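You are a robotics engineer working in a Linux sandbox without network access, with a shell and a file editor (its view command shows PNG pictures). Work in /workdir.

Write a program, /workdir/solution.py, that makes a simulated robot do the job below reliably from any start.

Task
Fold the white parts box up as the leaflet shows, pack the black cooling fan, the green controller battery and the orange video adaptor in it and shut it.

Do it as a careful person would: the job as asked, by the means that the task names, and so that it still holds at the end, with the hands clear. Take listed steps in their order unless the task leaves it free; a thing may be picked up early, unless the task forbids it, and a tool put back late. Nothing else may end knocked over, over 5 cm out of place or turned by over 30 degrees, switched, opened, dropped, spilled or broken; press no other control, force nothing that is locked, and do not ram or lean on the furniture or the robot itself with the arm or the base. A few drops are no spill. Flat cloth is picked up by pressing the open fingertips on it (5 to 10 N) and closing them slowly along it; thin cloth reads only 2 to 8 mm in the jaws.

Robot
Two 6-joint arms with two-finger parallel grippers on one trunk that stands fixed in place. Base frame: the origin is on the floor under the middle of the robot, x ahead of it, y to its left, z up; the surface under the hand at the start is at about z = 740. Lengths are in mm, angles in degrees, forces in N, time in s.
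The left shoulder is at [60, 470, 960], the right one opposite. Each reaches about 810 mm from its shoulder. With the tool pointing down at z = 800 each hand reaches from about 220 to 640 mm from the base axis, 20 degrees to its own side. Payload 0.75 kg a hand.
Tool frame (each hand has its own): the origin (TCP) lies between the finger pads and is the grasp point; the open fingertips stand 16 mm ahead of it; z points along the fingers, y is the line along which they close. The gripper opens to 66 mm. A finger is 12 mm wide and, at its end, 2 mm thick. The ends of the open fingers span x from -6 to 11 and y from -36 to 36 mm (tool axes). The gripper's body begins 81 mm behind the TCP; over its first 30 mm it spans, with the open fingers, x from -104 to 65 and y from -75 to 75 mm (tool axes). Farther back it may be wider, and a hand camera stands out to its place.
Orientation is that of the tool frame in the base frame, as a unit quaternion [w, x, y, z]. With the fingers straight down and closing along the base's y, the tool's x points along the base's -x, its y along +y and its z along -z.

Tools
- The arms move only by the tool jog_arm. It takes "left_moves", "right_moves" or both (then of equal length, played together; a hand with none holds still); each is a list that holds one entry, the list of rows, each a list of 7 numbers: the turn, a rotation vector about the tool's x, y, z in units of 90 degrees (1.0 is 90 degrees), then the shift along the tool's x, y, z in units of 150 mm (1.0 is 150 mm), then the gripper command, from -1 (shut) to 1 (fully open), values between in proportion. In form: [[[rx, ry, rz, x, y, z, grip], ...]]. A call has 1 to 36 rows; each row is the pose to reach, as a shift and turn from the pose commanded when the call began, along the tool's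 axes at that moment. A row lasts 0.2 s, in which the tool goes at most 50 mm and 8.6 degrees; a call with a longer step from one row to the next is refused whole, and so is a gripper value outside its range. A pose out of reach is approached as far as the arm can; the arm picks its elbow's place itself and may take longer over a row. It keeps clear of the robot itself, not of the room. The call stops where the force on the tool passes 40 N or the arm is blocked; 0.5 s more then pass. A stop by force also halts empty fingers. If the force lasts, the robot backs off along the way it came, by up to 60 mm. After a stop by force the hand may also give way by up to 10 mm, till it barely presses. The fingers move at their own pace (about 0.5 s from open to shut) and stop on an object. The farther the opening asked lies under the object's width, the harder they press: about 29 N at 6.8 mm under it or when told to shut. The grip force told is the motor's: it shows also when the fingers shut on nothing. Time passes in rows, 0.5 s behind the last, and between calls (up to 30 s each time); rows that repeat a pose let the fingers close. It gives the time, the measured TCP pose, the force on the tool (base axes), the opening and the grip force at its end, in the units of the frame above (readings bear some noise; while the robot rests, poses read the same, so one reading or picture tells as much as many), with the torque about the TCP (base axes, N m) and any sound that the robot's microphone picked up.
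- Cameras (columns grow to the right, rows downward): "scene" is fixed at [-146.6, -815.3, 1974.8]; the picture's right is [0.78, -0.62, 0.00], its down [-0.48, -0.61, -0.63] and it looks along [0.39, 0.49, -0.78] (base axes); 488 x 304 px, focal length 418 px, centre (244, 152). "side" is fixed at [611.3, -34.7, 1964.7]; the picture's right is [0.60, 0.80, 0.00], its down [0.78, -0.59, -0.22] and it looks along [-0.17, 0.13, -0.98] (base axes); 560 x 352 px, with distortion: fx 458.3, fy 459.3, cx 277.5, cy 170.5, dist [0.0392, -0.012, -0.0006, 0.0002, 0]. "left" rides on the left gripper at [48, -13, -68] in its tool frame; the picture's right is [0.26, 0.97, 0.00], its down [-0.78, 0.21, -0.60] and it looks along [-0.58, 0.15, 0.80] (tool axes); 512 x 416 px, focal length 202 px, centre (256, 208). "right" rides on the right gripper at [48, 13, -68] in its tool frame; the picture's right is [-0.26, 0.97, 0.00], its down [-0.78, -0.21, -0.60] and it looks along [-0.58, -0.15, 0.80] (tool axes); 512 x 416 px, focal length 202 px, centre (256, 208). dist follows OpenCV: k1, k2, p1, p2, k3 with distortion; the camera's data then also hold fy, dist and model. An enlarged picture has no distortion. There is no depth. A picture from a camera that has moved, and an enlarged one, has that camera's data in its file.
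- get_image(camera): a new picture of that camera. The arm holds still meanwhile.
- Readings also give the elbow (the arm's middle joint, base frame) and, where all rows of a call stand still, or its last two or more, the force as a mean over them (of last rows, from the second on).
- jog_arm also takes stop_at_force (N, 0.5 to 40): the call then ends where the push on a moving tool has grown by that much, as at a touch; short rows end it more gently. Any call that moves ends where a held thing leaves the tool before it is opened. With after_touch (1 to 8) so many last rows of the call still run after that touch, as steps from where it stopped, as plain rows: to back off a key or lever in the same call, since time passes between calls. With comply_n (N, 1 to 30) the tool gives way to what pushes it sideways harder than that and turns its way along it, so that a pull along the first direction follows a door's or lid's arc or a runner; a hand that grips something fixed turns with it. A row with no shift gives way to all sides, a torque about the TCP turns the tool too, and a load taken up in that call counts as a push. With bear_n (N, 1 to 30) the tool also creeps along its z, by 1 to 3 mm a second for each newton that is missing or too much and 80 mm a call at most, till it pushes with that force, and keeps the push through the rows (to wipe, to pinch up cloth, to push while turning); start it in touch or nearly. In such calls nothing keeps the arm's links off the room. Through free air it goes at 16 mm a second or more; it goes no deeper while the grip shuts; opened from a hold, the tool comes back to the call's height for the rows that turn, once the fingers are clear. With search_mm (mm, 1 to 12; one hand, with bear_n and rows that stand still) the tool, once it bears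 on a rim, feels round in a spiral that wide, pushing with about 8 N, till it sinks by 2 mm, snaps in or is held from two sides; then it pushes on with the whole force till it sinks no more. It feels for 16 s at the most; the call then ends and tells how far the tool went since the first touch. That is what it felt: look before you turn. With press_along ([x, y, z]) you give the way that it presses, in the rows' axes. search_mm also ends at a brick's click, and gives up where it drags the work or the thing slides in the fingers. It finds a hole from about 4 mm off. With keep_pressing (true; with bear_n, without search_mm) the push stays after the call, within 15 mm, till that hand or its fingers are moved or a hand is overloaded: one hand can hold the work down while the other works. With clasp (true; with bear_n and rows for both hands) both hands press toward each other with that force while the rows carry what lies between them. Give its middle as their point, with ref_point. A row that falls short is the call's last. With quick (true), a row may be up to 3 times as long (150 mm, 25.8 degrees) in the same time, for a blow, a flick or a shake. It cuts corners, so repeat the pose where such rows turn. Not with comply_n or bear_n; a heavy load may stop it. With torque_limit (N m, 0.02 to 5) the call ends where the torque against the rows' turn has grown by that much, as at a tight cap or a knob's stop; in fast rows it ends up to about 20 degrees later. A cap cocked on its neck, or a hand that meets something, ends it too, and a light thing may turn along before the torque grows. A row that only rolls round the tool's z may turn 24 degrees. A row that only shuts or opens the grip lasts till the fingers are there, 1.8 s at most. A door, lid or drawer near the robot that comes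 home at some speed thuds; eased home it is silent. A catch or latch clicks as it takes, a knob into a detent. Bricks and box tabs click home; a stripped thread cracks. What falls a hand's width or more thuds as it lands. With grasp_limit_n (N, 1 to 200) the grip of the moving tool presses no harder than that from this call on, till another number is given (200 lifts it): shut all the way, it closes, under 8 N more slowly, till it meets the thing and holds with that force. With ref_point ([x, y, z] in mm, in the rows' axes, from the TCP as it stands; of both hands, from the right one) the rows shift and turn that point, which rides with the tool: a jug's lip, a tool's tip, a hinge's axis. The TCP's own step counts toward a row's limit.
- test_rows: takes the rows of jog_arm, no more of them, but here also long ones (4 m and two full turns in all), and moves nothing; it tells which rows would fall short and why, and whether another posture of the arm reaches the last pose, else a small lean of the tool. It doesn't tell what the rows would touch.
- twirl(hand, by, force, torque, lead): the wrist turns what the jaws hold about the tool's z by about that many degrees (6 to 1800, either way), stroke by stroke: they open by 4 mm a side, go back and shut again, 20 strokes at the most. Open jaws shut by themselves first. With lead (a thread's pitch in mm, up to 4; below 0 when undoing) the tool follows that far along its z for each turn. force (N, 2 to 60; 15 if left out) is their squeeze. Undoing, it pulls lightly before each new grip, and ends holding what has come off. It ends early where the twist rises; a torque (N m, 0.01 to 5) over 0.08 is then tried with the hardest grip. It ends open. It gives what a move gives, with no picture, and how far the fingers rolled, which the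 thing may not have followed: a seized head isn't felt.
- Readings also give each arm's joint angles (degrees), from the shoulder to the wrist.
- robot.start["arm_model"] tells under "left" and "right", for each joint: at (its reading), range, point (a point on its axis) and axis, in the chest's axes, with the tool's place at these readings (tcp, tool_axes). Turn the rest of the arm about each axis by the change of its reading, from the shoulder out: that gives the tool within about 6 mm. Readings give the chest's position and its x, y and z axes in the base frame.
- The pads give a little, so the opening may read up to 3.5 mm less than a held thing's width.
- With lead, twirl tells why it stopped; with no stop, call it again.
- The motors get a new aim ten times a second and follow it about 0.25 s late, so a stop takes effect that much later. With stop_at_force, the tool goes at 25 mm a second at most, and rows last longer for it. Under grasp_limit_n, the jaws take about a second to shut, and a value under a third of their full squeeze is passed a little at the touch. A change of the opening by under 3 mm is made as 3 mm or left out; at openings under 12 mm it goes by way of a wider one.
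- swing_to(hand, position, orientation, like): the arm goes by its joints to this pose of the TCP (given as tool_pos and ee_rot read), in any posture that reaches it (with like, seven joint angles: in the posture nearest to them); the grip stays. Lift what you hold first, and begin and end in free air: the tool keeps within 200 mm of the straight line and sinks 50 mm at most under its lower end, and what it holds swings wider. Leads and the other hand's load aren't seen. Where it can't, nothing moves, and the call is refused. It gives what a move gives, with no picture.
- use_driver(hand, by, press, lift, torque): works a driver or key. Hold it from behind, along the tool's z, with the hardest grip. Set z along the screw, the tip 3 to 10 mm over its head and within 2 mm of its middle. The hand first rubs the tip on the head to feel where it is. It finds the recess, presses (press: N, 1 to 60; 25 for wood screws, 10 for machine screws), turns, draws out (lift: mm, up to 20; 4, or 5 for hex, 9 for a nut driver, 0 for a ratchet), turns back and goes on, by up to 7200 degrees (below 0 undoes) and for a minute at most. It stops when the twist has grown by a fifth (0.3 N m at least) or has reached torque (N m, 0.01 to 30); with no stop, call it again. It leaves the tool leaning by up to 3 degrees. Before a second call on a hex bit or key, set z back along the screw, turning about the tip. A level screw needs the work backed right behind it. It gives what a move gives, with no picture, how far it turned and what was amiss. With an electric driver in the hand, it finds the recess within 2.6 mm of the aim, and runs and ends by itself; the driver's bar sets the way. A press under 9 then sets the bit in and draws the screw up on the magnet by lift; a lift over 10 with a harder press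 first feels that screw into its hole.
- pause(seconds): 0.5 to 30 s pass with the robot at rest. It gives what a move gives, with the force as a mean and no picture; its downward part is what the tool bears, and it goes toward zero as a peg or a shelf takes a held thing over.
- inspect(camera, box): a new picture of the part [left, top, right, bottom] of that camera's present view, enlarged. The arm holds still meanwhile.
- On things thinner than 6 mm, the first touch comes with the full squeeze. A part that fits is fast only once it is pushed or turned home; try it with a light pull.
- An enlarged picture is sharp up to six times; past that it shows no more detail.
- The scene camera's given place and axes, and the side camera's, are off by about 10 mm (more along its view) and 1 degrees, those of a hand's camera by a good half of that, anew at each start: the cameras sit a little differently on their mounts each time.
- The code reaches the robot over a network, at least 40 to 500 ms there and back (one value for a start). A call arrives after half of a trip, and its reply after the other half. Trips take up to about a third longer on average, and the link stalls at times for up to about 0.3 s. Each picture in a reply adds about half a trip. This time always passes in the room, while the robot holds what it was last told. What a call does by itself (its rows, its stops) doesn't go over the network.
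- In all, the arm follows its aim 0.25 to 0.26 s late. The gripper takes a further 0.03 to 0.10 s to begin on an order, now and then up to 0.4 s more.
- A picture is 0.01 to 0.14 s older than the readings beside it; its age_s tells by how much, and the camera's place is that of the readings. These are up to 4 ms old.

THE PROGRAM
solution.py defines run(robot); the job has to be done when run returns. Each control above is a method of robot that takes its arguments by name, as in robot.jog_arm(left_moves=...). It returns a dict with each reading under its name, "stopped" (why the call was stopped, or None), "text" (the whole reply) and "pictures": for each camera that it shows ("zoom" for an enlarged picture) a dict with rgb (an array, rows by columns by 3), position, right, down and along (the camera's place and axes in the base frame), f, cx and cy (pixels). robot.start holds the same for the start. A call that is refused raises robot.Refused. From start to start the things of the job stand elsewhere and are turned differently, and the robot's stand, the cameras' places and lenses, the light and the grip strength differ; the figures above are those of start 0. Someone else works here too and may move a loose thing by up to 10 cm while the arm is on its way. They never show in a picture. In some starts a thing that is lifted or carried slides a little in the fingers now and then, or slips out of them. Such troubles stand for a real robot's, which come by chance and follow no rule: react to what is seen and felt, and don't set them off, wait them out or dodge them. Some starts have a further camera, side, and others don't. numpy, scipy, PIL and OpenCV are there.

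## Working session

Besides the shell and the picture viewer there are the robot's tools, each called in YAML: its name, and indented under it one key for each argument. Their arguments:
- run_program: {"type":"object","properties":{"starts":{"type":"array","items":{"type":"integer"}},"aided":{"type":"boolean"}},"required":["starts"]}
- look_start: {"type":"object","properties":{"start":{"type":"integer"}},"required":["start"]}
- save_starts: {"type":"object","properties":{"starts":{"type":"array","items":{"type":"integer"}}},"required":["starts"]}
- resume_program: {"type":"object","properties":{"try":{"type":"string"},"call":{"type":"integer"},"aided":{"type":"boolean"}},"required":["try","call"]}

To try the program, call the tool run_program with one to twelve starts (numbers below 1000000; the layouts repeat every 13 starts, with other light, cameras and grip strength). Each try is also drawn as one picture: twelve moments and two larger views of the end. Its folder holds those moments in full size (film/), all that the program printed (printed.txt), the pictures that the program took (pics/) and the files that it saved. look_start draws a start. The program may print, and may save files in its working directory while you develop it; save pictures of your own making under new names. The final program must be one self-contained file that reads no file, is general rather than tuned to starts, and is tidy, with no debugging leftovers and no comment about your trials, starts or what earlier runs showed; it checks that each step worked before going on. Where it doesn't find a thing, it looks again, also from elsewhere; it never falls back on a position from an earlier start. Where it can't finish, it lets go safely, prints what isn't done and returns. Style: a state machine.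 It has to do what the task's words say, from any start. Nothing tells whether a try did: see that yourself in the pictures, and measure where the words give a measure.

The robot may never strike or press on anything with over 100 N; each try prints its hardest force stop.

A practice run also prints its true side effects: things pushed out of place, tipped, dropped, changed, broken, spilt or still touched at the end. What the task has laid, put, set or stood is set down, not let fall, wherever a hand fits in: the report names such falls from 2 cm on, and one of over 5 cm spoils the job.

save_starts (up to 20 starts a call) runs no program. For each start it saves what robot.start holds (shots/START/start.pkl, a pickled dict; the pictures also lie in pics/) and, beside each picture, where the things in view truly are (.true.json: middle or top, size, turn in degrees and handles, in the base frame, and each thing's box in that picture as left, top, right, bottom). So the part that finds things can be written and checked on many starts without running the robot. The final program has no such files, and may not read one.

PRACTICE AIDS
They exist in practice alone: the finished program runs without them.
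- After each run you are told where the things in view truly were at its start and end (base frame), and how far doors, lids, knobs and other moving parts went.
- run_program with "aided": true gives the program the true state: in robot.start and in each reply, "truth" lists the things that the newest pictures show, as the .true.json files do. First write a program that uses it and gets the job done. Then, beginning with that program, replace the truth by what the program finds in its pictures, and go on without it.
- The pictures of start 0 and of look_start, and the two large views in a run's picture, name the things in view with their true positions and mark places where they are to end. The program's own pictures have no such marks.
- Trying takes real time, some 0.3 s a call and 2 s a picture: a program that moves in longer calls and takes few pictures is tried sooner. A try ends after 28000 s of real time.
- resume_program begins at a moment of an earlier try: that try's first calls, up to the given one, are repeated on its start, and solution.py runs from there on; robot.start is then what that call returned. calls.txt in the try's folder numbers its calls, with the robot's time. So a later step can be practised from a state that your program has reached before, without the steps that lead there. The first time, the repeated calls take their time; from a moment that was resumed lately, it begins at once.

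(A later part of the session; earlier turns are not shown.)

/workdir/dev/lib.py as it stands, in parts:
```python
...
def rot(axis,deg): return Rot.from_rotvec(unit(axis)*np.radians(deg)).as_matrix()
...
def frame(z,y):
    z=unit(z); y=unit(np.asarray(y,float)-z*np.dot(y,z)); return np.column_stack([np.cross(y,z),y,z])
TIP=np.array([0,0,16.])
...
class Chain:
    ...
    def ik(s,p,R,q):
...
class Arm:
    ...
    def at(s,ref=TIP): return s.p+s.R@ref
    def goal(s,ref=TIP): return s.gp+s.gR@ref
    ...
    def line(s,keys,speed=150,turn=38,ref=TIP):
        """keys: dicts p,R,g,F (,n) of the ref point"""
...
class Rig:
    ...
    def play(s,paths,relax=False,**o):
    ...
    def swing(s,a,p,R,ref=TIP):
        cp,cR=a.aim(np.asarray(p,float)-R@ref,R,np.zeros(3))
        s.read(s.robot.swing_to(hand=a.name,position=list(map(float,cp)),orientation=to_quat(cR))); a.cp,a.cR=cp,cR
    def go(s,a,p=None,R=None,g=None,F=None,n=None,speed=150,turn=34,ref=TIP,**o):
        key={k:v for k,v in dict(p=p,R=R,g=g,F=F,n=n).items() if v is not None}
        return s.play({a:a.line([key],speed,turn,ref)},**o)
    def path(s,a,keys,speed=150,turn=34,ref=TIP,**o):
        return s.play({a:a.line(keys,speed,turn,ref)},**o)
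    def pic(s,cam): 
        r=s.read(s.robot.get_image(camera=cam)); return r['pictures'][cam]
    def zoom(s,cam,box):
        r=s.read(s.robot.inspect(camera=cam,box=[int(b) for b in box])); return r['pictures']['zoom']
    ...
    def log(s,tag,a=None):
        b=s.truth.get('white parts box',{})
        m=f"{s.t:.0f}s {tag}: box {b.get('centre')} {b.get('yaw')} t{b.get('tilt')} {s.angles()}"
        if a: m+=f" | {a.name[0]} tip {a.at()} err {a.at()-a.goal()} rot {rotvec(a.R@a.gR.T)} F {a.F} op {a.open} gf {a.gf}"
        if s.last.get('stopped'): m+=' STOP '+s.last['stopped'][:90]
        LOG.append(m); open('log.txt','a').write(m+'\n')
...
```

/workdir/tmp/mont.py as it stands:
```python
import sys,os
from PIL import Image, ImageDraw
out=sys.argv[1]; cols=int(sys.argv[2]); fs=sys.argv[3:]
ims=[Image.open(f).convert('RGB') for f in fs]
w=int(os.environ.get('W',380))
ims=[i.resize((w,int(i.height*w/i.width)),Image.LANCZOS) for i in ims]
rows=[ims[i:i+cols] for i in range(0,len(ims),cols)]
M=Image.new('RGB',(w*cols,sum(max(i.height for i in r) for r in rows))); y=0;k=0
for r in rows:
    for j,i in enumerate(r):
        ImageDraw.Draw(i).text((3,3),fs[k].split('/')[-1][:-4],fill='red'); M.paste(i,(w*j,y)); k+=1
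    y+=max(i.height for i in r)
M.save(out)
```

```bash
cd /workdir; cat dev/body.py; cat dev/dry.py; cat dev/e2.py; cat tmp/last.sh; cat tmp/pnp.py; nproc; free -g
```

```text
def hand_spheres(name,opening):
    s=-1 if name=='left' else 1; out=[]
    for k in(-1,1):
        for z,r in((12,4),(0,6),(-14,8),(-30,11),(-50,14),(-70,15)):
            out+=[(x,k*(opening/2+r*.8),z,r) for x in(0,-r)]
    out+=[(x,y,-103,22) for x in(-12,8) for y in(-55,-28,0,28,55)]
    out+=[(-50,0,-120,20),(-80,0,-108,28),(53,13*s,-75,16),(35,8*s,-98,10),(0,0,-140,30),(0,0,-175,30)]
    return np.array(out,float)
def arm_spheres(a,q,opening):
    p,R,_,P=a.chain.fk(q,True); H=hand_spheres(a.name,opening)
    links=[(*(P[i]+(P[j]-P[i])*t),r) for i,j,r in((1,2,38),(2,4,33)) for t in np.linspace(0,1,9)]
    return np.vstack([np.c_[H[:,:3]@R.T+p,H[:,3]],links])
def gap(A,B): return (np.linalg.norm(A[:,None,:3]-B[None,:,:3],axis=2)-A[:,None,3]-B[None,:,3]).min()
"""dry run of solution.py against a kinematic stand-in: joint limits and clearances"""
import sys,os,json,glob,pickle,numpy as np
os.chdir('/workdir'); ns={}; exec(open('dev/lib.py').read()+open('dev/body.py').read(),ns)
Arm,rotvec,from_rotvec,to_quat,from_quat,arm_spheres,gap,Chain=[ns[k] for k in'Arm rotvec from_rotvec to_quat from_quat arm_spheres gap Chain'.split()]
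class Fake:
    class Refused(Exception): pass
    def __init__(s,n):
        s.start=pickle.load(open(f'shots/{n}/start.pkl','rb')); T={}
        for f in glob.glob(f'shots/{n}/pics/*.true.json'):
            for t in json.load(open(f))['things']: T[t['name']]=t
        s.start['truth']=list(T.values()); s.A={h:Arm(h,s.start) for h in('left','right')}; s.t=0; s.n=0
    def reply(s):
        r=dict(s.start); r['time_s']=round(s.t,1); r['text']=''; r['pictures']={**s.start['pictures'],'zoom':s.start['pictures']['scene']}
        for h,a in s.A.items():
            p,R=a.chain.fk(a.q+[0,.8,.45,0,0,0]); r[h+'_tool_pos']=list(p); r[h+'_ee_rot']=to_quat(R); r[h+'_opening']=a.g; r[h+'_joint angles']=list(np.insert(a.q,2,0))
        return r
    def check(s,W):
        S={h:arm_spheres(a,a.q+[0,.8,.45,0,0,0],a.g) for h,a in s.A.items()}
        def w(k,v):
            if k not in W or v<W[k]: W[k]=round(float(v),1)
        d=gap(*S.values())
        if d<20: w('arms',d)
        for h,a in s.A.items():
            m=np.minimum(a.q-a.chain.lim[:,0],a.chain.lim[:,1]-a.q)
            if m.min()<2: w(f'{h} joint{m.argmin()}',m.min())
            P=S[h]; b=P[24:]; d=(b[:,2]-b[:,3]).min()-740
            if d<15: w(h+' table',d)
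            P=P[:-18]; d=(np.hypot(np.maximum(P[:,0]-180,0),np.maximum(P[:,2]-835,0))-P[:,3]).min()
            if d<15: w(h+' stand',d)
    def jog_arm(s,**k):
        s.n+=1; W={}; rows={h:k[h+'_moves'][0] for h in s.A if h+'_moves' in k}; base={h:(a.cp,a.cR) for h,a in s.A.items()}
        for i in range(len(next(iter(rows.values())))):
            for h,v in rows.items():
                a=s.A[h]; p0,R0=base[h]; r=np.array(v[i]); p=p0+R0@r[3:6]*150; R=R0@from_rotvec(r[:3]*90); m=3 if k.get('quick') else 1
                if np.linalg.norm(p-a.cp)>50*m or np.linalg.norm(rotvec(R@a.cR.T))>8.6*m: W['step']=i
                a.cp,a.cR,a.g=p,R,(r[6]+1)*33; a.q,e=a.chain.ik(p,R,a.q)
                if e>1: W[h+' reach']=round(e)
            s.check(W); s.t+=.2
        s.t+=.7
        if W: print('call',s.n,W,'after',(sys.modules['sol'].LOG or [''])[-1][:40])
        return s.reply()
    def swing_to(s,hand,position,orientation,like=None):
        s.n+=1; a=s.A[hand]; a.cp,a.cR=np.array(position),from_quat(orientation); a.q,e=a.chain.ik(a.cp,a.cR,a.q if like is None else np.array(like)[Chain.J]); W={}; s.check(W); s.t+=2
        if W or e>1: print('swing',s.n,W,e)
        return s.reply()
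    def __getattr__(s,name):
        def f(**k): s.n+=1; return s.reply()
        return f
import types
m=types.ModuleType('sol'); sys.modules['sol']=m; exec(open('solution.py').read(),m.__dict__)
for n in sys.argv[1:]:
    f=Fake(int(n)); os.chdir('tmp'); m.run(f); os.chdir('..'); print('start',n,'calls',f.n,'time %.0f'%f.t)
def run(robot):
    g=Rig(robot); L,R=g.L,g.R
    g.swing(R,(330,-300,1000),frame(-Z,Y)); g.swing(L,(340,90,900),frame(-Z,X))
    zm=lambda:g.zoom('left',[130,90,380,280])
    for trial,(F,close,n,top) in enumerate([(6,10,6,38),(12,14,6,38),(6,14,10,38)]):
        o,B=g.boxframe(); U,V=B[:,0],B[:,1]
        W=lambda u,v,z:o+B@np.array([u,v,z],float)
        D=frame(-Z,U); ax=np.cross(Z,U); Bf=np.array([0,-33.,16])
        g.go(L,W(-140,0,25),rot(ax,-5)@D,g=66,F=[0,0,0],ref=Bf); g.log('above',L)
        g.path(L,[dict(p=W(-140,0,0)),dict(F=-3*Z),dict(p=W(-124,0,0))],speed=40,ref=Bf); g.log('push',L); zm()
        g.path(L,[dict(R=rot(ax,-2)@D,F=-F*Z,n=2),dict(g=60,n=2)],ref=Bf); g.log('squeeze',L)
        A=np.array([0,30.,16])
        g.go(L,R=rot(ax,top)@D,g=60-close,ref=A,n=n); g.log('turn',L); zm()
        g.go(L,g=66,F=[0,0,0]); g.go(L,L.goal()+Z*40); g.log('up',L)
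#!/bin/bash
# last.sh [cols] [n]  : log + montage of the newest run
cd /workdir; d=$(ls -d runs/* | tail -1); echo $d; cat $d/log.txt; tail -${3:-5} $d/printed.txt | cut -c1-300
python3 tmp/mont.py tmp/m.png ${1:-3} $(ls $d/pics/*.png | grep -v /000_ | tail -${2:-9})
import sys; sys.path.insert(0,'dev')
from lib import *
exec(open('dev/model.py').read())
from scipy.ndimage import map_coordinates
from scipy.optimize import least_squares
def inside(poly,q):
    return cv2.pointPolygonTest(np.array(poly,'f4'),(float(q[0]),float(q[1])),False)>0
def samples(step=4):
    out=[]
    polys=[p[3] for p in PANELS.values()]
    for k,poly in enumerate(polys+SLOTS):
        for a,b in zip(poly,poly[1:]+poly[:1]):
            a,b=np.array(a,float),np.array(b,float); L=np.linalg.norm(b-a); t=(b-a)/L; n=np.array([t[1],-t[0]])
            m=int(L//step)
            for i in range(m):
                q=a+t*L*(i+.5)/m
                if k<len(polys) and any(inside(p,q+n*.5) for p in polys): continue
                out.append([*q,*n])
    return np.array(out)
SM=samples()
def fit(pic,C,Rc,show=None):
    g=cv2.GaussianBlur(pic['rgb'].astype('f4').mean(2),(0,0),.7)
    dark=cv2.dilate((g<60).astype('u1'),np.ones((3,3)))
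    dark=cv2.dilate(cv2.morphologyEx((g<70).astype('u1'),cv2.MORPH_OPEN,np.ones((7,7))),np.ones((7,7)))
    P=np.c_[SM[:,:2],np.full(len(SM),CARD)]; N=np.c_[SM[:,2:],np.zeros(len(SM))]; Tn=np.cross(Z,N)
    def pr(P,C,Rc):
        d=(P-C)@Rc; return d[:,:2]/d[:,2:]*pic['f']+[pic['cx']-.5,pic['cy']-.5]
    for rng in (20,20,12,8,5,3,2,2):
        q=pr(P,C,Rc); t=pr(P+Tn*.5,C,Rc)-q; t/=np.linalg.norm(t,axis=1)[:,None]; n=np.c_[t[:,1],-t[:,0]]
        n*=np.sign(((pr(P+N*.5,C,Rc)-q)*n).sum(1))[:,None]
        ok=(q[:,0]>3)&(q[:,0]<g.shape[1]-4)&(q[:,1]>3)&(q[:,1]<g.shape[0]-4)&((P-C)@Rc[:,2]>20)
        s=np.arange(-rng-1,rng+1.01,.25); pts=q[:,None]+n[:,None]*s[None,:,None]
        v=map_coordinates(g,[pts[...,1],pts[...,0]],order=1,mode='nearest'); dk=map_coordinates(dark,[pts[...,1],pts[...,0]],order=0,mode='nearest')
        gr=(v[:,:-4]-v[:,4:])*(1-dk[:,2:-2]); j=gr.argmax(1); ok&=(gr.max(1)>6)&(j>0)&(j<gr.shape[1]-1)
        tgt=q+n*s[2:-2][j][:,None]
        f=lambda x:((pr(P[ok],C+x[:3],from_rotvec(x[3:])@Rc)-tgt[ok])*n[ok]).sum(1)
        r=least_squares(f,np.zeros(6),loss='cauchy',f_scale=max(.4,rng/4)); C=C+r.x[:3]; Rc=from_rotvec(r.x[3:])@Rc
    if show:
        im=cv2.resize(pic['rgb'],None,fx=2,fy=2)
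        for p in (pr(P,C,Rc)[ok]+.5)*2: cv2.circle(im,(int(p[0]),int(p[1])),1,(255,0,0),-1)
        cv2.imwrite(show,im[...,::-1])
    return C,Rc,ok.sum(),np.median(np.abs(r.fun))
if __name__=='__main__':
    rec,z=pickle.load(open(sys.argv[1],'rb'))
    for i,r in enumerate(rec):
        b=r['truth']['white parts box']; o=np.array([*b['centre'][:2],740.]); B=rot(Z,b['yaw'])
        p=r['pic']; Rc=np.column_stack([p['right'],p['down'],p['along']]); U,_,V=np.linalg.svd(Rc); Rc=U@V
        C,R2,n,e=fit(p,B.T@(p['position']-o),B.T@Rc,f'tmp/f{i}.png')
        C=o+B@C; R2=B@R2; dR=R2@Rc.T
        tip=r['p']+r['R']@TIP; tip2=C+dR@(tip-p['position'])
        print(i,n,round(e,2),'cam',C-p['position'],'rot',rotvec(dR),'tip',tip2-tip,'| tool axes rot',r['R'].T@rotvec(dR),'tip',r['R'].T@(tip2-tip),r['q'], r['R'].T@(p['position']-r['p']))
2
               total        used        free      shared  buff/cache   available
Mem:               3           0           3           0           0           3
Swap:              0           0           0
```

View /workdir/start0/pics/000_scene.png

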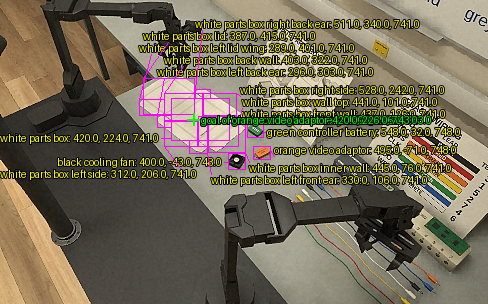

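```bash
cd /workdir; python3 - <<'E'
import json,glob
T={}
for f in glob.glob('shots/1/pics/*.true.json'):
    d=json.load(open(f))
    for t in d['things']: T[t['name']]=t
print([k for k in d])
for k,t in T.items():
    print({a:b for a,b in t.items() if a not in('box',)})
E
ls runs/014_start1 runs/014_start1/film; cat runs/014_start1/printed.txt | cut -c1-400; cat runs/007_start1/log.txt | cut -c1-260; ls shots/1/pics pics
```

```text
['time_s', 'things']
{'name': 'white parts box', 'centre': [445.0, 85.0, 741.0], 'size': [173.0, 153.0, 3.0], 'yaw': 8.0, 'tilt': 0, 'foot_top_z': [740.0, 743.0]}
{'name': 'black cooling fan', 'centre': [330.0, -191.0, 748.0], 'size': [50.0, 50.0, 16.0], 'yaw': -58.0, 'tilt': 0, 'foot_top_z': [740.0, 756.0]}
{'name': 'white parts box inside', 'top': [445.0, 86.0, 743.0], 'size': [146.0, 116.0], 'yaw': 8.0}
{'name': 'green controller battery', 'centre': [455.0, -177.0, 748.0], 'size': [54.0, 34.0, 16.0], 'yaw': 96.0, 'tilt': 0, 'foot_top_z': [740.0, 756.0]}
{'name': 'orange video adaptor', 'centre': [597.0, -122.0, 748.0], 'size': [61.0, 32.0, 16.0], 'yaw': -104.0, 'tilt': 0, 'foot_top_z': [740.0, 756.0]}
{'name': 'white parts box left side', 'centre': [337.0, 69.0, 741.0], 'moves': 'turns', 'axis': [-0.14, 0.99, 0.0], 'pivot': [359.0, 72.0, 741.0], 'now': 0.0, 'shut_open': [90.0, 0.0]}
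{'name': 'white parts box left back ear', 'centre': [323.0, 167.0, 741.0], 'handles': [[330.0, 187.0, 741.0]], 'moves': 'turns', 'axis': [0.99, 0.14, 0.0], 'pivot': [326.0, 142.0, 741.0], 'now': 0.0, 'shut_open': [90.0, 0.0]}
{'name': 'white parts box left front ear', 'centre': [351.0, -32.0, 741.0], 'handles': [[364.0, -52.0, 741.0]], 'moves': 'turns', 'axis': [-0.99, -0.14, 0.0], 'pivot': [347.0, -3.0, 741.0], 'now': -0.0, 'shut_open': [90.0, 0.0]}
{'name': 'white parts box back wall', 'centre': [431.0, 183.0, 741.0], 'moves': 'turns', 'axis': [0.99, 0.14, 0.0], 'pivot': [434.0, 160.0, 741.0], 'now': -0.0, 'shut_open': [90.0, 0.0]}
{'name': 'white parts box front wall', 'centre': [459.0, -14.0, 741.0], 'moves': 'turns', 'axis': [-0.99, -0.14, 0.0], 'pivot': [456.0, 9.0, 741.0], 'now': -0.0, 'shut_open': [90.0, 0.0]}
{'name': 'white parts box wall top', 'centre': [463.0, -39.0, 741.0], 'moves': 'turns', 'axis': [-0.99, -0.14, 0.0], 'pivot': [462.0, -36.0, 741.0], 'now': -0.0, 'shut_open': [90.0, 0.0]}
{'name': 'white parts box left lid wing', 'centre': [319.0, 265.0, 741.0], 'handles': [[306.0, 273.0, 741.0]], 'moves': 'turns', 'axis': [-0.14, 0.99, 0.0], 'pivot': [336.0, 264.0, 741.0], 'now': 0.0, 'shut_open': [90.0, 0.0]}
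{'name': 'white parts box inner wall', 'centre': [466.0, -65.0, 741.0], 'handles': [[468.0, -78.0, 741.0]], 'moves': 'turns', 'axis': [-0.99, -0.14, 0.0], 'pivot': [463.0, -43.0, 741.0], 'now': 0.0, 'shut_open': [90.0, 0.0]}
{'name': 'white parts box lid', 'centre': [418.0, 276.0, 741.0], 'moves': 'turns', 'axis': [0.99, 0.14, 0.0], 'pivot': [428.0, 205.0, 741.0], 'now': 0.0, 'shut_open': [90.0, 0.0]}
{'name': 'white parts box right side', 'centre': [553.0, 100.0, 741.0], 'moves': 'turns', 'axis': [0.14, -0.99, 0.0], 'pivot': [531.0, 97.0, 741.0], 'now': 0.0, 'shut_open': [90.0, 0.0]}
{'name': 'white parts box right back ear', 'centre': [539.0, 198.0, 741.0], 'handles': [[532.0, 216.0, 741.0]], 'moves': 'turns', 'axis': [0.99, 0.14, 0.0], 'pivot': [543.0, 173.0, 741.0], 'now': 0.0, 'shut_open': [90.0, 0.0]}
runs/014_start1:
calls.txt
film
film.png
log.txt
pics
printed.txt
solution.py

runs/014_start1/film:
00_0s.png
01_6s.png
02_12s.png
03_12s.png
04_20s.png
05_28s.png
06_36s.png
07_41s.png
08_48s.png
09_48s.png
10_54s.png
11_54s.png
4s above: box [445.0, 85.0, 741.0] 8.0 t0 {}
     left tip [342.1  68.5 786.8] err [ 2.  -1.8  6.8] rot [-0.6 -0.3  0.5] F [ 0.1 -1.1  4.2] op 66.1 gf 0.0
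7s touch: box [445.0, 85.0, 741.0] 8.0 t0 {}
     left tip [342.1  68.2 743.7] err [ 2.1 -2.   0. ] rot [-0.5 -0.3  0.1] F [-1.1  1.5  1.6] op 66.1 gf 0.1 STOP stopped in row 2 (left hand): the force on the tool changed by as much as was asked; the c
8s push: box [447.0, 85.0, 741.0] 8.0 t0 {}
     left tip [353.4  69.1 743.9] err [-0.5 -3.1  4.1] rot [-0.6 -0.6  0. ] F [-7.4  9.1  4.3] op 66.1 gf 0.2
10s press: box [447.0, 85.0, 742.0] 8.0 t0 {}
     left tip [353.4  68.  742.6] err [-0.5 -4.2  8.9] rot [-0.6 -0.5 -0.8] F [-10.7  13.3  13.6] op 66.1 gf 0.1
12s closed: box [449.0, 85.0, 741.0] 9.0 t0 {}
     left tip [352.3  67.3 742.3] err [-1.6 -4.9  8.6] rot [-0.6 -0.5 -0.8] F [-7.9  8.7 12.4] op 59.2 gf 5.2
13s turn 3: box [452.0, 85.0, 741.0] 9.0 t0 {'left side': 6.3}
     left tip [354.   65.4 744.8] err [ 0.1 -6.8  8.5] rot [-1.1 -1.2 -0.2] F [-8.5  9.1  9.5] op 56.5 gf 4.7
15s turn 10: box [453.0, 85.0, 741.0] 10.0 t0 {'left side': 12.4}
     left tip [354.4  64.3 748.4] err [ 0.  -8.   8.6] rot [-1.2 -1.1  0.3] F [-10.3   9.4   9.2] op 54.9 gf 7.4
16s turn 20: box [452.0, 84.0, 741.0] 9.0 t0 {}
     left tip [356.8  65.1 752.8] err [ 1.2 -7.3  8.1] rot [-1.3 -1.  -0. ] F [-9.4  6.8  7.1] op 48.4 gf 0.0
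18s turn 35: box [451.0, 85.0, 741.0] 9.0 t0 {}
     left tip [360.4  66.  758.7] err [ 1.3 -6.9  7.3] rot [-1.4 -0.9  0. ] F [-9.2  9.2  6.2] op 45.2 gf 0.1
21s open: box [455.0, 83.0, 741.0] 10.0 t0 {}
     left tip [357.4  63.3 764.2] err [-1.6 -9.7 12.8] rot [-1.5 -0.5  0.2] F [ 2.2 -2.7  6. ] op 64.6 gf 0.0
22s up: box [456.0, 83.0, 741.0] 10.0 t0 {}
     left tip [357.4  72.2 799. ] err [ -1.7  -0.7 -12.4] rot [0.2 0.7 0.3] F [ 3.2 -2.  -6.1] op 65.5 gf 0.0
pics:

shots/1/pics:
000_left.json
000_left.png
000_left.true.json
000_right.json
000_right.png
000_right.true.json
000_scene.json
000_scene.png
000_scene.true.json
000_side.json
000_side.png
000_side.true.json
```

```bash
cd /workdir; cat dev/e3.py; cat runs/014_start1/log.txt | cut -c1-330; python3 tmp/mont.py tmp/m.png 3 runs/014_start1/film/0{2,4,6}*.png; ls runs/014_start1/pics
```

```text
def run(robot):
    g=Rig(robot); L,R=g.L,g.R
    o,B=g.boxframe(); U,V=B[:,0],B[:,1]
    W=lambda u,v,z:o+B@np.array([u,v,z],float)
    d=unit(V+.25*U); RR=frame(d*np.sin(.8)-Z*np.cos(.8),np.cross(Z,d))
    D=frame(-Z,U); ax=np.cross(Z,U)
    R0=rot(ax,-25)@D
    Bf=np.array([0,-34.,16]); v=55
    g.swing(L,W(-140,v,60),R0,ref=Bf); g.swing(R,W(25,-55,60),RR)
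    g.go(R,W(25,-55,8),g=0,speed=60); g.go(R,F=-3*Z); g.log('hold',R)
    o,B=g.boxframe()
    zm=lambda:g.zoom('left',[90,60,390,300])
    gp=lambda:'gap %.0f'%gap(arm_spheres(L,L.q,66),arm_spheres(R,R.q,0))
    g.go(L,W(-138,v,1),ref=Bf,speed=60); g.log('touch '+gp(),L); zm()
    z0=L.at(Bf)[2]-740
    g.go(L,W(-112,v,z0),ref=Bf,speed=30); g.log('push',L); zm()
    g.go(L,W(-110,v,z0+10),ref=Bf,speed=30); g.log('lift',L); zm()
    g.go(L,W(-110,v,z0+20),ref=Bf,speed=30); g.log('lift',L); zm()
    g.go(L,W(-108,v,z0+27),ref=Bf,speed=30); g.log('lift',L); zm()
    def rest(tag):
        g.path(L,[dict(p=W(-150,v,25),R=R0)],ref=Bf,speed=60); g.log(tag+' rest'); g.read(robot.pause(seconds=3)); g.log(tag+' later')
    rest('first')
    for u in(-100,-86,-72,-60):
        g.path(L,[dict(p=W(-145,v,6)),dict(p=W(-120,v,10)),dict(p=W(u,v,26),R=rot(ax,-10)@D)],ref=Bf,speed=50); g.log(f'u{u} '+gp(),L); 
        rest(f'u{u}')
    g.zoom('scene',[190,110,370,230]); g.log('end',R)
7s hold: box [449.0, 90.0, 741.0] 8.0 t0 {} | r tip [481.5  39.2 761.1] err [ 4.1  5.2 13.1] rot [ 1.2 -0.9  0.1] F [-9.  -8.4 13.8] op 0.0 gf 23.0
8s touch gap 97: box [449.0, 90.0, 741.0] 8.0 t0 {} | l tip [334.1 129.9 755.9] err [-1.1  0.3  0.5] rot [ 0.2  0.  -0.2] F [-1.5 -0.7  7.4] op 66.1 gf 0.0
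10s push: box [453.0, 90.0, 741.0] 7.0 t0 {} | l tip [351.9 127.7 756. ] err [-9.  -5.5  0.1] rot [-0.3  0.3 -0.9] F [-7.9  6.1  4.2] op 66.1 gf 0.1
12s lift: box [456.0, 90.0, 741.0] 5.0 t0 {'left side': 0.8} | l tip [362.6 133.4 764.6] err [-0.3 -0.  -1.3] rot [-0.  0. -0.] F [ 0.3  1.7 -6.8] op 66.1 gf 0.0
13s lift: box [456.0, 90.0, 741.0] 5.0 t0 {'left side': 0.8} | l tip [362.8 133.  773.8] err [-0.1 -0.4 -2.1] rot [-0.   0.  -0.1] F [ 0.2  0.6 -7.8] op 66.1 gf 0.0
14s lift: box [456.0, 90.0, 741.0] 5.0 t0 {'left side': 0.8} | l tip [365. 134. 781.] err [ 0.1  0.3 -1.9] rot [-0.  0. -0.] F [ 0.7  0.  -7.6] op 66.1 gf 0.1
16s first rest: box [456.0, 90.0, 741.0] 5.0 t0 {'left side': 0.8}
20s first later: box [456.0, 90.0, 741.0] 5.0 t0 {'left side': 0.8}
22s u-100 gap 63: box [456.0, 90.0, 741.0] 5.0 t0 {'left side': 0.8} | l tip [376.1 135.4 772.4] err [0.7 0.1 0.5] rot [-0.1 -0.3 -0.1] F [-5.5  6.8  2.7] op 66.1 gf 0.0
24s u-100 rest: box [456.0, 90.0, 741.0] 5.0 t0 {'left side': 0.8}
28s u-100 later: box [456.0, 90.0, 741.0] 5.0 t0 {'left side': 0.8}
30s u-86 gap 57: box [456.0, 90.0, 741.0] 5.0 t0 {'left side': 0.8} | l tip [390.  138.3 772.1] err [0.7 1.1 0.1] rot [ 0.  -0.2  0.2] F [-6.   6.7  1.5] op 66.1 gf 0.0
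32s u-86 rest: box [456.0, 90.0, 741.0] 5.0 t0 {'left side': 0.8}
36s u-86 later: box [456.0, 91.0, 741.0] 5.0 t0 {'left side': 0.8}
39s u-72 gap 45: box [456.0, 91.0, 741.0] 5.0 t0 {'left side': 0.8} | l tip [405.  139.4 772.5] err [1.8 0.3 0.6] rot [ 0.1 -0.3  0.1] F [-5.9  7.4  2.4] op 66.1 gf 0.0
41s u-72 rest: box [456.0, 91.0, 741.0] 5.0 t0 {'left side': 0.8}
45s u-72 later: box [456.0, 91.0, 741.0] 5.0 t0 {'left side': 0.8}
48s u-60 gap 37: box [456.0, 91.0, 741.0] 5.0 t0 {'left side': 0.8} | l tip [415.5 140.4 772.9] err [ 0.4 -0.3  1. ] rot [-0.1 -0.  -0.2] F [-6.7  7.5  2.6] op 66.1 gf 0.1
50s u-60 rest: box [456.0, 91.0, 741.0] 5.0 t0 {'left side': 0.8}
54s u-60 later: box [456.0, 91.0, 741.0] 5.0 t0 {'left side': 0.8}
54s end: box [456.0, 91.0, 741.0] 5.0 t0 {'left side': 0.8} | r tip [485.8  38.9 761. ] err [ 8.4  4.8 13. ] rot [ 1.3 -1.2 -0.4] F [-1.3 -2.1 10.1] op 0.0 gf 22.9
000_left.json
000_left.png
000_right.json
000_right.png
000_scene.json
000_scene.png
000_side.json
000_side.png
007_zoom.json
007_zoom.png
009_zoom.json
009_zoom.png
012_zoom.json
012_zoom.png
014_zoom.json
014_zoom.png
016_zoom.json
016_zoom.png
037_zoom.json
037_zoom.png
```

```bash
cd /workdir; cat dev/mk.sh; cat > dev/e5.py <<'E'
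def boxframe(g):
    T=g.truth; b=T['white parts box']
    a,c=np.array(T['left side']['axis']),np.array(T['back wall']['axis'])
    yaw=np.degrees(np.arctan2(c[1]-a[0],c[0]+a[1]))
    return np.array([*b['centre'][:2],740.]),rot(Z,yaw)
def run(robot):
    g=Rig(robot); L,R=g.L,g.R
    g.swing(R,(330,-300,1000),frame(-Z,Y)); g.swing(L,(340,90,900),frame(-Z,X))
    r=44.5
    for trial,(F,sq,n,top) in enumerate([(9,4,8,45),(14,6,6,45),(9,4,14,45),(14,8,8,60)]):
        o,B=boxframe(g); U,V=B[:,0],B[:,1]
        W=lambda u,v,z:o+B@np.array([u,v,z],float)
        D=frame(-Z,U); ax=np.cross(Z,U); Bf=np.array([0,-33.,16])
        g.go(L,W(-138,0,25),rot(ax,-7)@D,g=66,F=[0,0,0],ref=Bf)
        g.path(L,[dict(p=W(-138,0,0)),dict(F=-2*Z),dict(p=W(-116,0,0))],speed=40,ref=Bf); g.log(f'--- {trial} push B {B.T@(L.at(Bf)-o)}',L)
        o,B=boxframe(g); U,V=B[:,0],B[:,1]; D=frame(-Z,U); ax=np.cross(Z,U)
        b=L.at(Bf); o=o+U*(U@(b-W(-131,0,0)))
        rows=L.line([dict(p=W(-130,0,0),R=rot(ax,-4)@D,F=-F*Z,n=3),dict(R=rot(ax,-2.5)@D,g=62,n=2)],ref=Bf)
        for k in range(1,n+1):
            th=np.radians(top*k/n); a=18-8*k/n
            A=W(-86.5+a,0,3); Bp=W(-86.5-r*np.cos(th),0,r*np.sin(th)); Rk=frame(np.cross(A-Bp,V)*-1,A-Bp)
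            if Rk[2,2]>0: Rk=frame(np.cross(A-Bp,V),A-Bp)
            rows.append(((A+Bp)/2-Rk@TIP,Rk,np.linalg.norm(A-Bp)-sq,-F*Z))
        g.play({L:rows}); g.log('stroke',L); g.zoom('left',[130,70,380,270])
        g.go(L,g=66,F=[0,0,0]); g.go(L,L.goal()+Z*50); g.pic('scene'); g.log('up',L)
E
dev/mk.sh dev/lib.py dev/body.py dev/e5.py; python3 dev/dry.py 1
```

```text
#!/bin/bash
cd /workdir; cat "$@" > solution.py; python3 -m py_compile solution.py
call 26 {'left joint1': -8.3} after 38s --- 3 push B [-115.4   -0.3   -3.9]:
call 28 {'left joint1': -4.7} after 41s stroke: box [445.0, 85.0, 741.0] 8.0
call 29 {'left joint1': -1.2} after 41s stroke: box [445.0, 85.0, 741.0] 8.0
start 1 calls 30 time 43
```

```bash
cd /workdir; sed -i 's/(14,8,8,60)/(14,8,8,42)/' dev/e5.py; dev/mk.sh dev/lib.py dev/body.py dev/e5.py; python3 dev/dry.py 1
```

```text
start 1 calls 30 time 43
```

run_program:
  starts: [1]
  aided: true

```text
start 1: the program ran to its end; ended at 46 s after 30 calls; force stops 0; side effects: none; picture: runs/015_start1/film.png
truly, at the start (base frame, mm): white parts box middle [445.0, 85.0, 741.0], turned 8.0 degrees; black cooling fan middle [330.0, -191.0, 748.0], turned -58.0 degrees; white parts box inside top [445.0, 86.0, 743.0], turned 8.0 degrees; green controller battery middle [455.0, -177.0, 748.0], turned 96.0 degrees; orange video adaptor middle [597.0, -122.0, 748.0], turned -104.0 degrees; white parts box left side middle [337.0, 69.0, 741.0], turned to 0.0 degrees (shut 90.0, open 0.0); white parts box left back ear middle [323.0, 167.0, 741.0], turned to 0.0 degrees (shut 90.0, open 0.0); white parts box left front ear middle [351.0, -32.0, 741.0], turned to -0.0 degrees (shut 90.0, open 0.0); white parts box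 back wall middle [431.0, 183.0, 741.0], turned to -0.0 degrees (shut 90.0, open 0.0); white parts box front wall middle [459.0, -14.0, 741.0], turned to -0.0 degrees (shut 90.0, open 0.0); white parts box wall top middle [463.0, -39.0, 741.0], turned to -0.0 degrees (shut 90.0, open 0.0); white parts box left lid wing middle [319.0, 265.0, 741.0], turned to 0.0 degrees (shut 90.0, open 0.0); white parts box inner wall middle [466.0, -65.0, 741.0], turned to 0.0 degrees (shut 90.0, open 0.0); white parts box lid middle [418.0, 276.0, 741.0], turned to 0.0 degrees (shut 90.0, open 0.0); white parts box right side middle [553.0, 100.0, 741.0], turned to 0.0 degrees (shut 90.0, open 0.0); white parts box right back ear middle [539.0, 198.0, 741.0], turned to 0.0 degrees (shut 90.0, open 0.0)
truly, at the end (base frame, mm): white parts box middle [457.0, 96.0, 742.0], turned 9.0 degrees; black cooling fan middle [330.0, -191.0, 748.0], turned -58.0 degrees; white parts box inside top [457.0, 98.0, 743.0], turned 9.0 degrees; green controller battery middle [455.0, -177.0, 748.0], turned 96.0 degrees; orange video adaptor middle [597.0, -122.0, 748.0], turned -104.0 degrees; white parts box left side middle [349.0, 80.0, 743.0], turned to 3.6 degrees (shut 90.0, open 0.0); white parts box left front ear middle [365.0, -21.0, 743.0], turned to 0.1 degrees (shut 90.0, open 0.0); white parts box left back ear middle [334.0, 177.0, 743.0], turned to 0.6 degrees (shut 90.0, open 0.0); white parts box front wall middle [472.0, -2.0, 742.0], turned to 0.2 degrees (shut 90.0, open 0.0); white parts box back wall middle [442.0, 195.0, 742.0], turned to 0.0 degrees (shut 90.0, open 0.0); white parts box wall top middle [476.0, -27.0, 742.0], turned to -0.0 degrees (shut 90.0, open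 0.0); white parts box inner wall middle [480.0, -52.0, 742.0], turned to -0.0 degrees (shut 90.0, open 0.0); white parts box left lid wing middle [329.0, 275.0, 742.0], turned to 0.2 degrees (shut 90.0, open 0.0); white parts box right side middle [565.0, 113.0, 742.0], turned to 0.2 degrees (shut 90.0, open 0.0); white parts box lid middle [427.0, 287.0, 742.0], turned to -0.0 degrees (shut 90.0, open 0.0); white parts box right front ear middle [580.0, 12.0, 742.0], turned to 0.3 degrees (shut 90.0, open 0.0)
truly, parts that move: white parts box left side turns from 90 (shut) to 0 (open) degrees: 0 at the start, 0 to 3.6 on the way, 3.6 at the end; white parts box left back ear turns from 90 (shut) to 0 (open) degrees: 0 at the start, 0 to 0.6 on the way, 0.6 at the end; white parts box left front ear turns from 90 (shut) to 0 (open) degrees: -0 at the start, -0 to 0.1 on the way, 0.1 at the end; white parts box back wall turns from 90 (shut) to 0 (open) degrees: -0 at the start, -0 to 0.1 on the way, 0 at the end; white parts box front wall turns from 90 (shut) to 0 (open) degrees: -0 at the start, -0 to 0.4 on the way, 0.2 at the end; white parts box wall top turns from 90 (shut) to 0 (open) degrees: -0 at the start, -0 to -0 on the way, -0 at the end; white parts box left lid wing turns from 90 (shut) to 0 (open) degrees: 0 at the start, 0 to 0.2 on the way, 0.2 at the end; white parts box inner wall turns from 90 (shut) to 0 (open) degrees: 0 at the start, 0 to 0 on the way, -0 at the end
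```

```bash
cd /workdir; tmp/last.sh 4 8 | cut -c1-300
```

```text
runs/015_start1
7s --- 0 push B [-133.7   -3.9    1.3]: box [445.0, 85.0, 741.0] 8.0 t0 {} | l tip [345.8  65.6 744.9] err [-16.7  -7.7   0.9] rot [ 0.2  0.8 -2.3] F [-14.6  12.6  13.5] op 66.1 gf 0.2
11s stroke: box [444.0, 84.0, 741.0] 8.0 t0 {} | l tip [350.7  65.4 758.6] err [ 4.6 -5.6  1.4] rot [-1.3 -0.7  0.3] F [-5.1  6.2 12.5] op 46.6 gf 0.1
13s up: box [445.0, 86.0, 741.0] 8.0 t0 {} | l tip [345.8  71.9 802.6] err [-0.3  0.9 -4.6] rot [0.2 0.5 0.4] F [ 1.4 -2.1 -5.3] op 65.7 gf 0.1
18s --- 1 push B [-129.9   -4.5    1.2]: box [445.0, 86.0, 741.0] 8.0 t0 {} | l tip [349.6  67.2 744.8] err [-13.   -7.2   0.8] rot [-0.1  0.8 -1.4] F [-11.4  10.7  12. ] op 66.1 gf 0.7
21s stroke: box [447.0, 85.0, 741.0] 8.0 t0 {'left side': 1.4} | l tip [355.5  64.  758.3] err [ 5.7 -8.6  1. ] rot [-1.8 -1.2  0.3] F [-5.4  2.7 14.7] op 45.2 gf 0.0
23s up: box [447.0, 90.0, 742.0] 8.0 t0 {'left side': 1.3} | l tip [349.7  72.8 801.2] err [-0.1  0.2 -6. ] rot [0.3 0.5 0.2] F [-0.3 -1.5 -4.6] op 66.1 gf 0.0
28s --- 2 push B [-132.    -4.5    1.2]: box [447.0, 90.0, 742.0] 8.0 t0 {'left side': 1.3} | l tip [349.5  70.7 744.8] err [-15.1  -7.7   0.8] rot [ 0.2  0.8 -1.7] F [-13.2  12.2  11.7] op 66.1 gf 0.0
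32s stroke: box [446.0, 89.0, 741.0] 8.0 t0 {'left side': 1.3} | l tip [355.3  71.  758.6] err [ 5.6 -5.3  1.4] rot [-1.5 -0.8  0.1] F [-6.9  5.5 11.7] op 46.6 gf 0.0
35s up: box [446.0, 92.0, 742.0] 8.0 t0 {'left side': 1.3} | l tip [348.8  76.4 804.4] err [-0.9  0.2 -2.8] rot [0.1 0.2 0.2] F [ 6.3 -6.4 -5. ] op 65.7 gf 0.1
40s --- 3 push B [-129.2   -4.7    1.1]: box [446.0, 92.0, 742.0] 8.0 t0 {'left side': 1.3} | l tip [351.3  72.9 744.8] err [-12.3  -7.4   0.8] rot [ 0.1  0.5 -1.5] F [-10.9  10.3   9.7] op 66.1 gf 1.0
43s stroke: box [453.0, 92.0, 741.0] 9.0 t0 {'left side': 3.6} | l tip [351.6  69.  756.7] err [ 0.9 -9.5  0.3] rot [-1.6 -0.8  0.2] F [-6.7  4.5 14.1] op 43.2 gf 0.1
46s up: box [457.0, 96.0, 742.0] 9.0 t0 {'left side': 3.6, 'left back ear': 0.6} | l tip [352.4  80.8 801.1] err [ 1.7  2.3 -5.3] rot [0.7 0.1 0.2] F [ 1.3 -0.8 -5.6] op 66.1 gf 0.0
```

View /workdir/tmp/m.png

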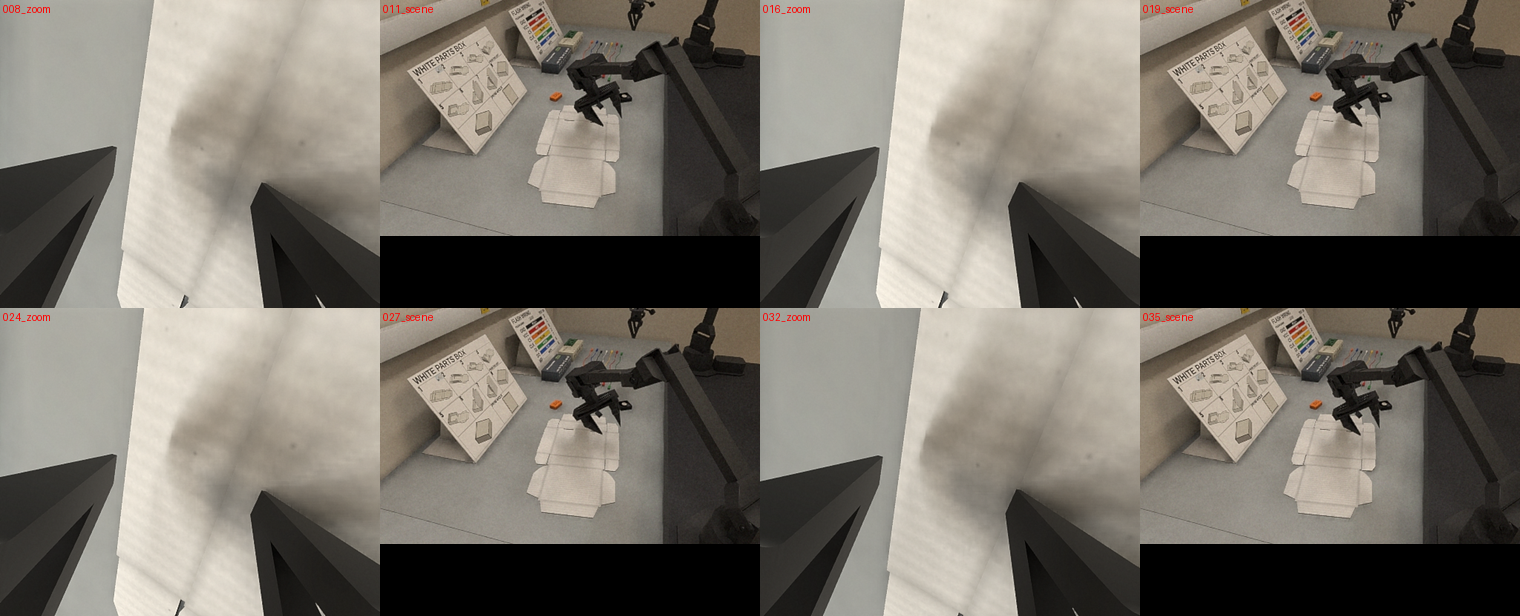

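```bash
cd /workdir; cat > dev/e6.py <<'E'
def boxframe(g):
    T=g.truth; b=T['white parts box']
    a,c=np.array(T['left side']['axis']),np.array(T['back wall']['axis'])
    yaw=np.degrees(np.arctan2(c[1]-a[0],c[0]+a[1]))
    return np.array([*b['centre'][:2],740.]),rot(Z,yaw)
def run(robot):
    g=Rig(robot); L,R=g.L,g.R
    g.swing(R,(330,-300,1000),frame(-Z,Y)); g.swing(L,(340,90,900),frame(-Z,X))
    def scoop(edge,inward,r,S,F,steps):
        o,B=boxframe(g); E=o+B@np.array([*edge,0.]); U=B@np.array([*inward,0.]); s=1
        D=frame(-Z,U); ax=np.cross(Z,U); Bf=np.array([0,-33.,16])
        if abs(L.chain.ik(E+Z*20,D,L.gq)[0][5])>120: D=frame(-Z,-U); Bf=np.array([0,33.,16]); s=-1
        g.go(L,E-2*U+25*Z,rot(ax,-3.5)@D,g=66,F=[0,0,0],ref=Bf)
        g.path(L,[dict(p=E-2*U),dict(F=-F*Z,R=rot(ax,-2.5)@D,n=3)],speed=50,ref=Bf); g.log(f'--- land B {B.T@(L.at(Bf)-o)}',L)
        g.go(L,g=0,n=1,grasp_limit_n=S); g.log('close',L)
        A=np.array([0,s*L.open/2,16]); pa=L.at(A); pa[2]=743
        for t in steps:
            A=np.array([0,s*L.open/2,16]); g.go(L,pa,R=rot(ax,t)@D,ref=A,turn=30); g.log(f'turn {t}',L)
            if L.open<20: break
        g.zoom('left',[130,70,380,270])
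        g.go(L,g=66,F=[0,0,0],grasp_limit_n=200); g.go(L,L.goal()+Z*50); g.pic('scene'); g.log('up',L)
    scoop((-131,0),(1,0),44.5,11,14,[2,7,12,18,25,35,45])
    scoop((-104,125.6),(0,-1),52.4,9,12,[2,7,12,18,25,35,45])
    scoop((-131,0),(1,0),44.5,15,17,[2,7,12,18,25,35,45])
E
dev/mk.sh dev/lib.py dev/body.py dev/e6.py; python3 dev/dry.py 1
```

```text
start 1 calls 26 time 30
```

run_program:
  starts: [1]
  aided: true

```text
start 1: the program ran to its end; ended at 46 s after 28 calls; force stops 1, the hardest at 40 N; side effects: none; picture: runs/016_start1/film.png
truly, at the start (base frame, mm): white parts box middle [445.0, 85.0, 741.0], turned 8.0 degrees; black cooling fan middle [330.0, -191.0, 748.0], turned -58.0 degrees; white parts box inside top [445.0, 86.0, 743.0], turned 8.0 degrees; green controller battery middle [455.0, -177.0, 748.0], turned 96.0 degrees; orange video adaptor middle [597.0, -122.0, 748.0], turned -104.0 degrees; white parts box left side middle [337.0, 69.0, 741.0], turned to 0.0 degrees (shut 90.0, open 0.0); white parts box left back ear middle [323.0, 167.0, 741.0], turned to 0.0 degrees (shut 90.0, open 0.0); white parts box left front ear middle [351.0, -32.0, 741.0], turned to -0.0 degrees (shut 90.0, open 0.0); white parts box back wall middle [431.0, 183.0, 741.0], turned to -0.0 degrees (shut 90.0, open 0.0); white parts box front wall middle [459.0, -14.0, 741.0], turned to -0.0 degrees (shut 90.0, open 0.0); white parts box wall top middle [463.0, -39.0, 741.0], turned to -0.0 degrees (shut 90.0, open 0.0); white parts box left lid wing middle [319.0, 265.0, 741.0], turned to 0.0 degrees (shut 90.0, open 0.0); white parts box inner wall middle [466.0, -65.0, 741.0], turned to 0.0 degrees (shut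 90.0, open 0.0); white parts box lid middle [418.0, 276.0, 741.0], turned to 0.0 degrees (shut 90.0, open 0.0); white parts box right side middle [553.0, 100.0, 741.0], turned to 0.0 degrees (shut 90.0, open 0.0); white parts box right back ear middle [539.0, 198.0, 741.0], turned to 0.0 degrees (shut 90.0, open 0.0)
truly, at the end (base frame, mm): white parts box middle [496.0, 45.0, 742.0], turned 11.0 degrees; black cooling fan middle [330.0, -191.0, 748.0], turned -58.0 degrees; white parts box inside top [495.0, 46.0, 743.0], turned 11.0 degrees; green controller battery middle [455.0, -177.0, 748.0], turned 96.0 degrees; orange video adaptor middle [613.0, -128.0, 748.0], turned -123.0 degrees; white parts box left side middle [388.0, 25.0, 742.0], turned to 0.1 degrees (shut 90.0, open 0.0); white parts box left front ear middle [407.0, -75.0, 742.0], turned to 0.1 degrees (shut 90.0, open 0.0); white parts box left back ear middle [370.0, 122.0, 742.0], turned to 0.6 degrees (shut 90.0, open 0.0); white parts box front wall middle [514.0, -53.0, 742.0], turned to 0.0 degrees (shut 90.0, open 0.0); white parts box back wall middle [477.0, 142.0, 742.0], turned to 0.0 degrees (shut 90.0, open 0.0); white parts box wall top middle [519.0, -78.0, 742.0], turned to 0.0 degrees (shut 90.0, open 0.0); white parts box inner wall middle [524.0, -103.0, 742.0], turned to 0.0 degrees (shut 90.0, open 0.0); white parts box left lid wing middle [362.0, 219.0, 742.0], turned to 0.1 degrees (shut 90.0, open 0.0); white parts box lid middle [460.0, 235.0, 742.0], turned to -0.0 degrees (shut 90.0, open 0.0); white parts box right side middle [603.0, 65.0, 742.0], turned to 0.0 degrees (shut 90.0, open 0.0); white parts box right front ear middle [622.0, -35.0, 742.0], turned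 to 0.0 degrees (shut 90.0, open 0.0)
truly, parts that move: white parts box left side turns from 90 (shut) to 0 (open) degrees: 0 at the start, -0.1 to 1 on the way, 0.1 at the end; white parts box left back ear turns from 90 (shut) to 0 (open) degrees: 0 at the start, -0.4 to 0.6 on the way, 0.6 at the end; white parts box left front ear turns from 90 (shut) to 0 (open) degrees: -0 at the start, -0 to 0.1 on the way, 0.1 at the end; white parts box back wall turns from 90 (shut) to 0 (open) degrees: -0 at the start, -0.1 to -0 on the way, 0 at the end; white parts box front wall turns from 90 (shut) to 0 (open) degrees: -0 at the start, -0 to 0.4 on the way, 0 at the end; white parts box wall top turns from 90 (shut) to 0 (open) degrees: -0 at the start, -0 to -0 on the way, 0 at the end; white parts box left lid wing turns from 90 (shut) to 0 (open) degrees: 0 at the start, -0.1 to 0.1 on the way, 0.1 at the end; white parts box inner wall turns from 90 (shut) to 0 (open) degrees: 0 at the start, 0 to 0 on the way, 0 at the end
```

```bash
cd /workdir; tmp/last.sh 3 6 | cut -c1-260
```

```text
runs/016_start1
   !! stopped in row 6 (left hand): the force on the tool passed its limit at 40 N (the readings are from after the stop); the commanded pose is now the measured one
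7s --- land B [-133.8   -0.8    1.1]: box [445.0, 85.0, 741.0] 8.0 t0 {} | l tip [345.4  68.8 742.5] err [0. 0. 0.] rot [0. 0. 0.] F [0.2 2.  4. ] op 66.1 gf 0.0 STOP stopped in row 6 (left hand): the force on the tool passed its limit at 40 N (the readings
8s close: box [446.0, 85.0, 742.0] 8.0 t0 {} | l tip [346.3  65.4 743.4] err [ 0.9 -3.4  0.9] rot [-0.6 -0.4 -0.2] F [ 0.7  0.4 -2.6] op 56.2 gf 0.9
9s turn 2: box [450.0, 86.0, 742.0] 9.0 t0 {} | l tip [351.   59.3 754.2] err [ 4.5 -5.  10.2] rot [-1.2 -1.1 -0.2] F [-6.6  8.8  2.3] op 41.9 gf 0.0
10s turn 7: box [450.0, 86.0, 742.0] 9.0 t0 {} | l tip [358.6  61.6 755.2] err [ 5.  -3.7  9.6] rot [-1.3 -1.   0.2] F [-6.7 10.4  1.2] op 27.9 gf 0.0
11s turn 12: box [450.0, 86.0, 742.0] 9.0 t0 {} | l tip [365.8  62.  756.6] err [ 5.  -4.3 10.7] rot [-1.3 -0.9  0.2] F [-7.2  7.9  2.3] op 7.9 gf 0.1
15s up: box [450.0, 86.0, 742.0] 9.0 t0 {} | l tip [364.4  65.  800.6] err [ 3.7 -1.3  4.7] rot [-0.9 -0.8  0.2] F [-0.1 -1.  -6.1] op 65.9 gf 0.0
21s --- land B [-98.5 119.2   3.7]: box [457.0, 82.0, 742.0] 9.0 t0 {} | l tip [339.9 156.6 746.1] err [ 6.9 -7.4  4.7] rot [-1.5 -1.5  0.6] F [-10.9  11.8  26.7] op 66.1 gf 0.9
26s close: box [467.0, 59.0, 742.0] 10.0 t0 {} | l tip [345.7 159.3 744.1] err [12.7 -4.7  2.7] rot [-1.5 -1.5  0.6] F [-7.1 10.4 21.6] op 11.3 gf 2.8
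27s turn 2: box [473.0, 46.0, 742.0] 10.0 t0 {} | l tip [351.2 152.5 743.8] err [ 5.4 -6.8  0.6] rot [-1.6 -1.3  0.2] F [-8.6  9.6 13.2] op 0.0 gf 2.0
30s up: box [470.0, 50.0, 742.0] 8.0 t0 {} | l tip [348.2 153.3 798.7] err [ 2.4 -6.   5.5] rot [-1.3 -0.7  0.1] F [-0.5  0.2 -6.9] op 65.7 gf 0.0
35s --- land B [-130.2   -5.9    1.3]: box [470.0, 50.0, 742.0] 8.0 t0 {} | l tip [374.6  29.7 743.1] err [ 3.7 -6.3  1.7] rot [-1.3 -0.9 -1.5] F [-12.9  19.1  15.2] op 66.1 gf 1.1
41s close: box [481.0, 50.0, 741.0] 10.0 t0 {'left side': 1.0} | l tip [374.1  22.4 742.7] err [  3.1 -13.6   1.3] rot [-2.3 -1.3 -0.3] F [-5.1  5.2 10.6] op 35.8 gf 12.8
43s turn 2: box [483.0, 43.0, 741.0] 10.0 t0 {} | l tip [383.   16.7 744.3] err [ 9.  -5.6  0.7] rot [-1.7 -1.3 -0.1] F [-2.5  5.4  5.6] op 2.9 gf 0.4
46s up: box [496.0, 45.0, 742.0] 11.0 t0 {'left back ear': 0.6} | l tip [375.6  20.1 799.1] err [ 1.5 -2.2  5.5] rot [-0.9 -0.5  0.2] F [ 1.1 -0.5 -6. ] op 66.1 gf 0.1
```

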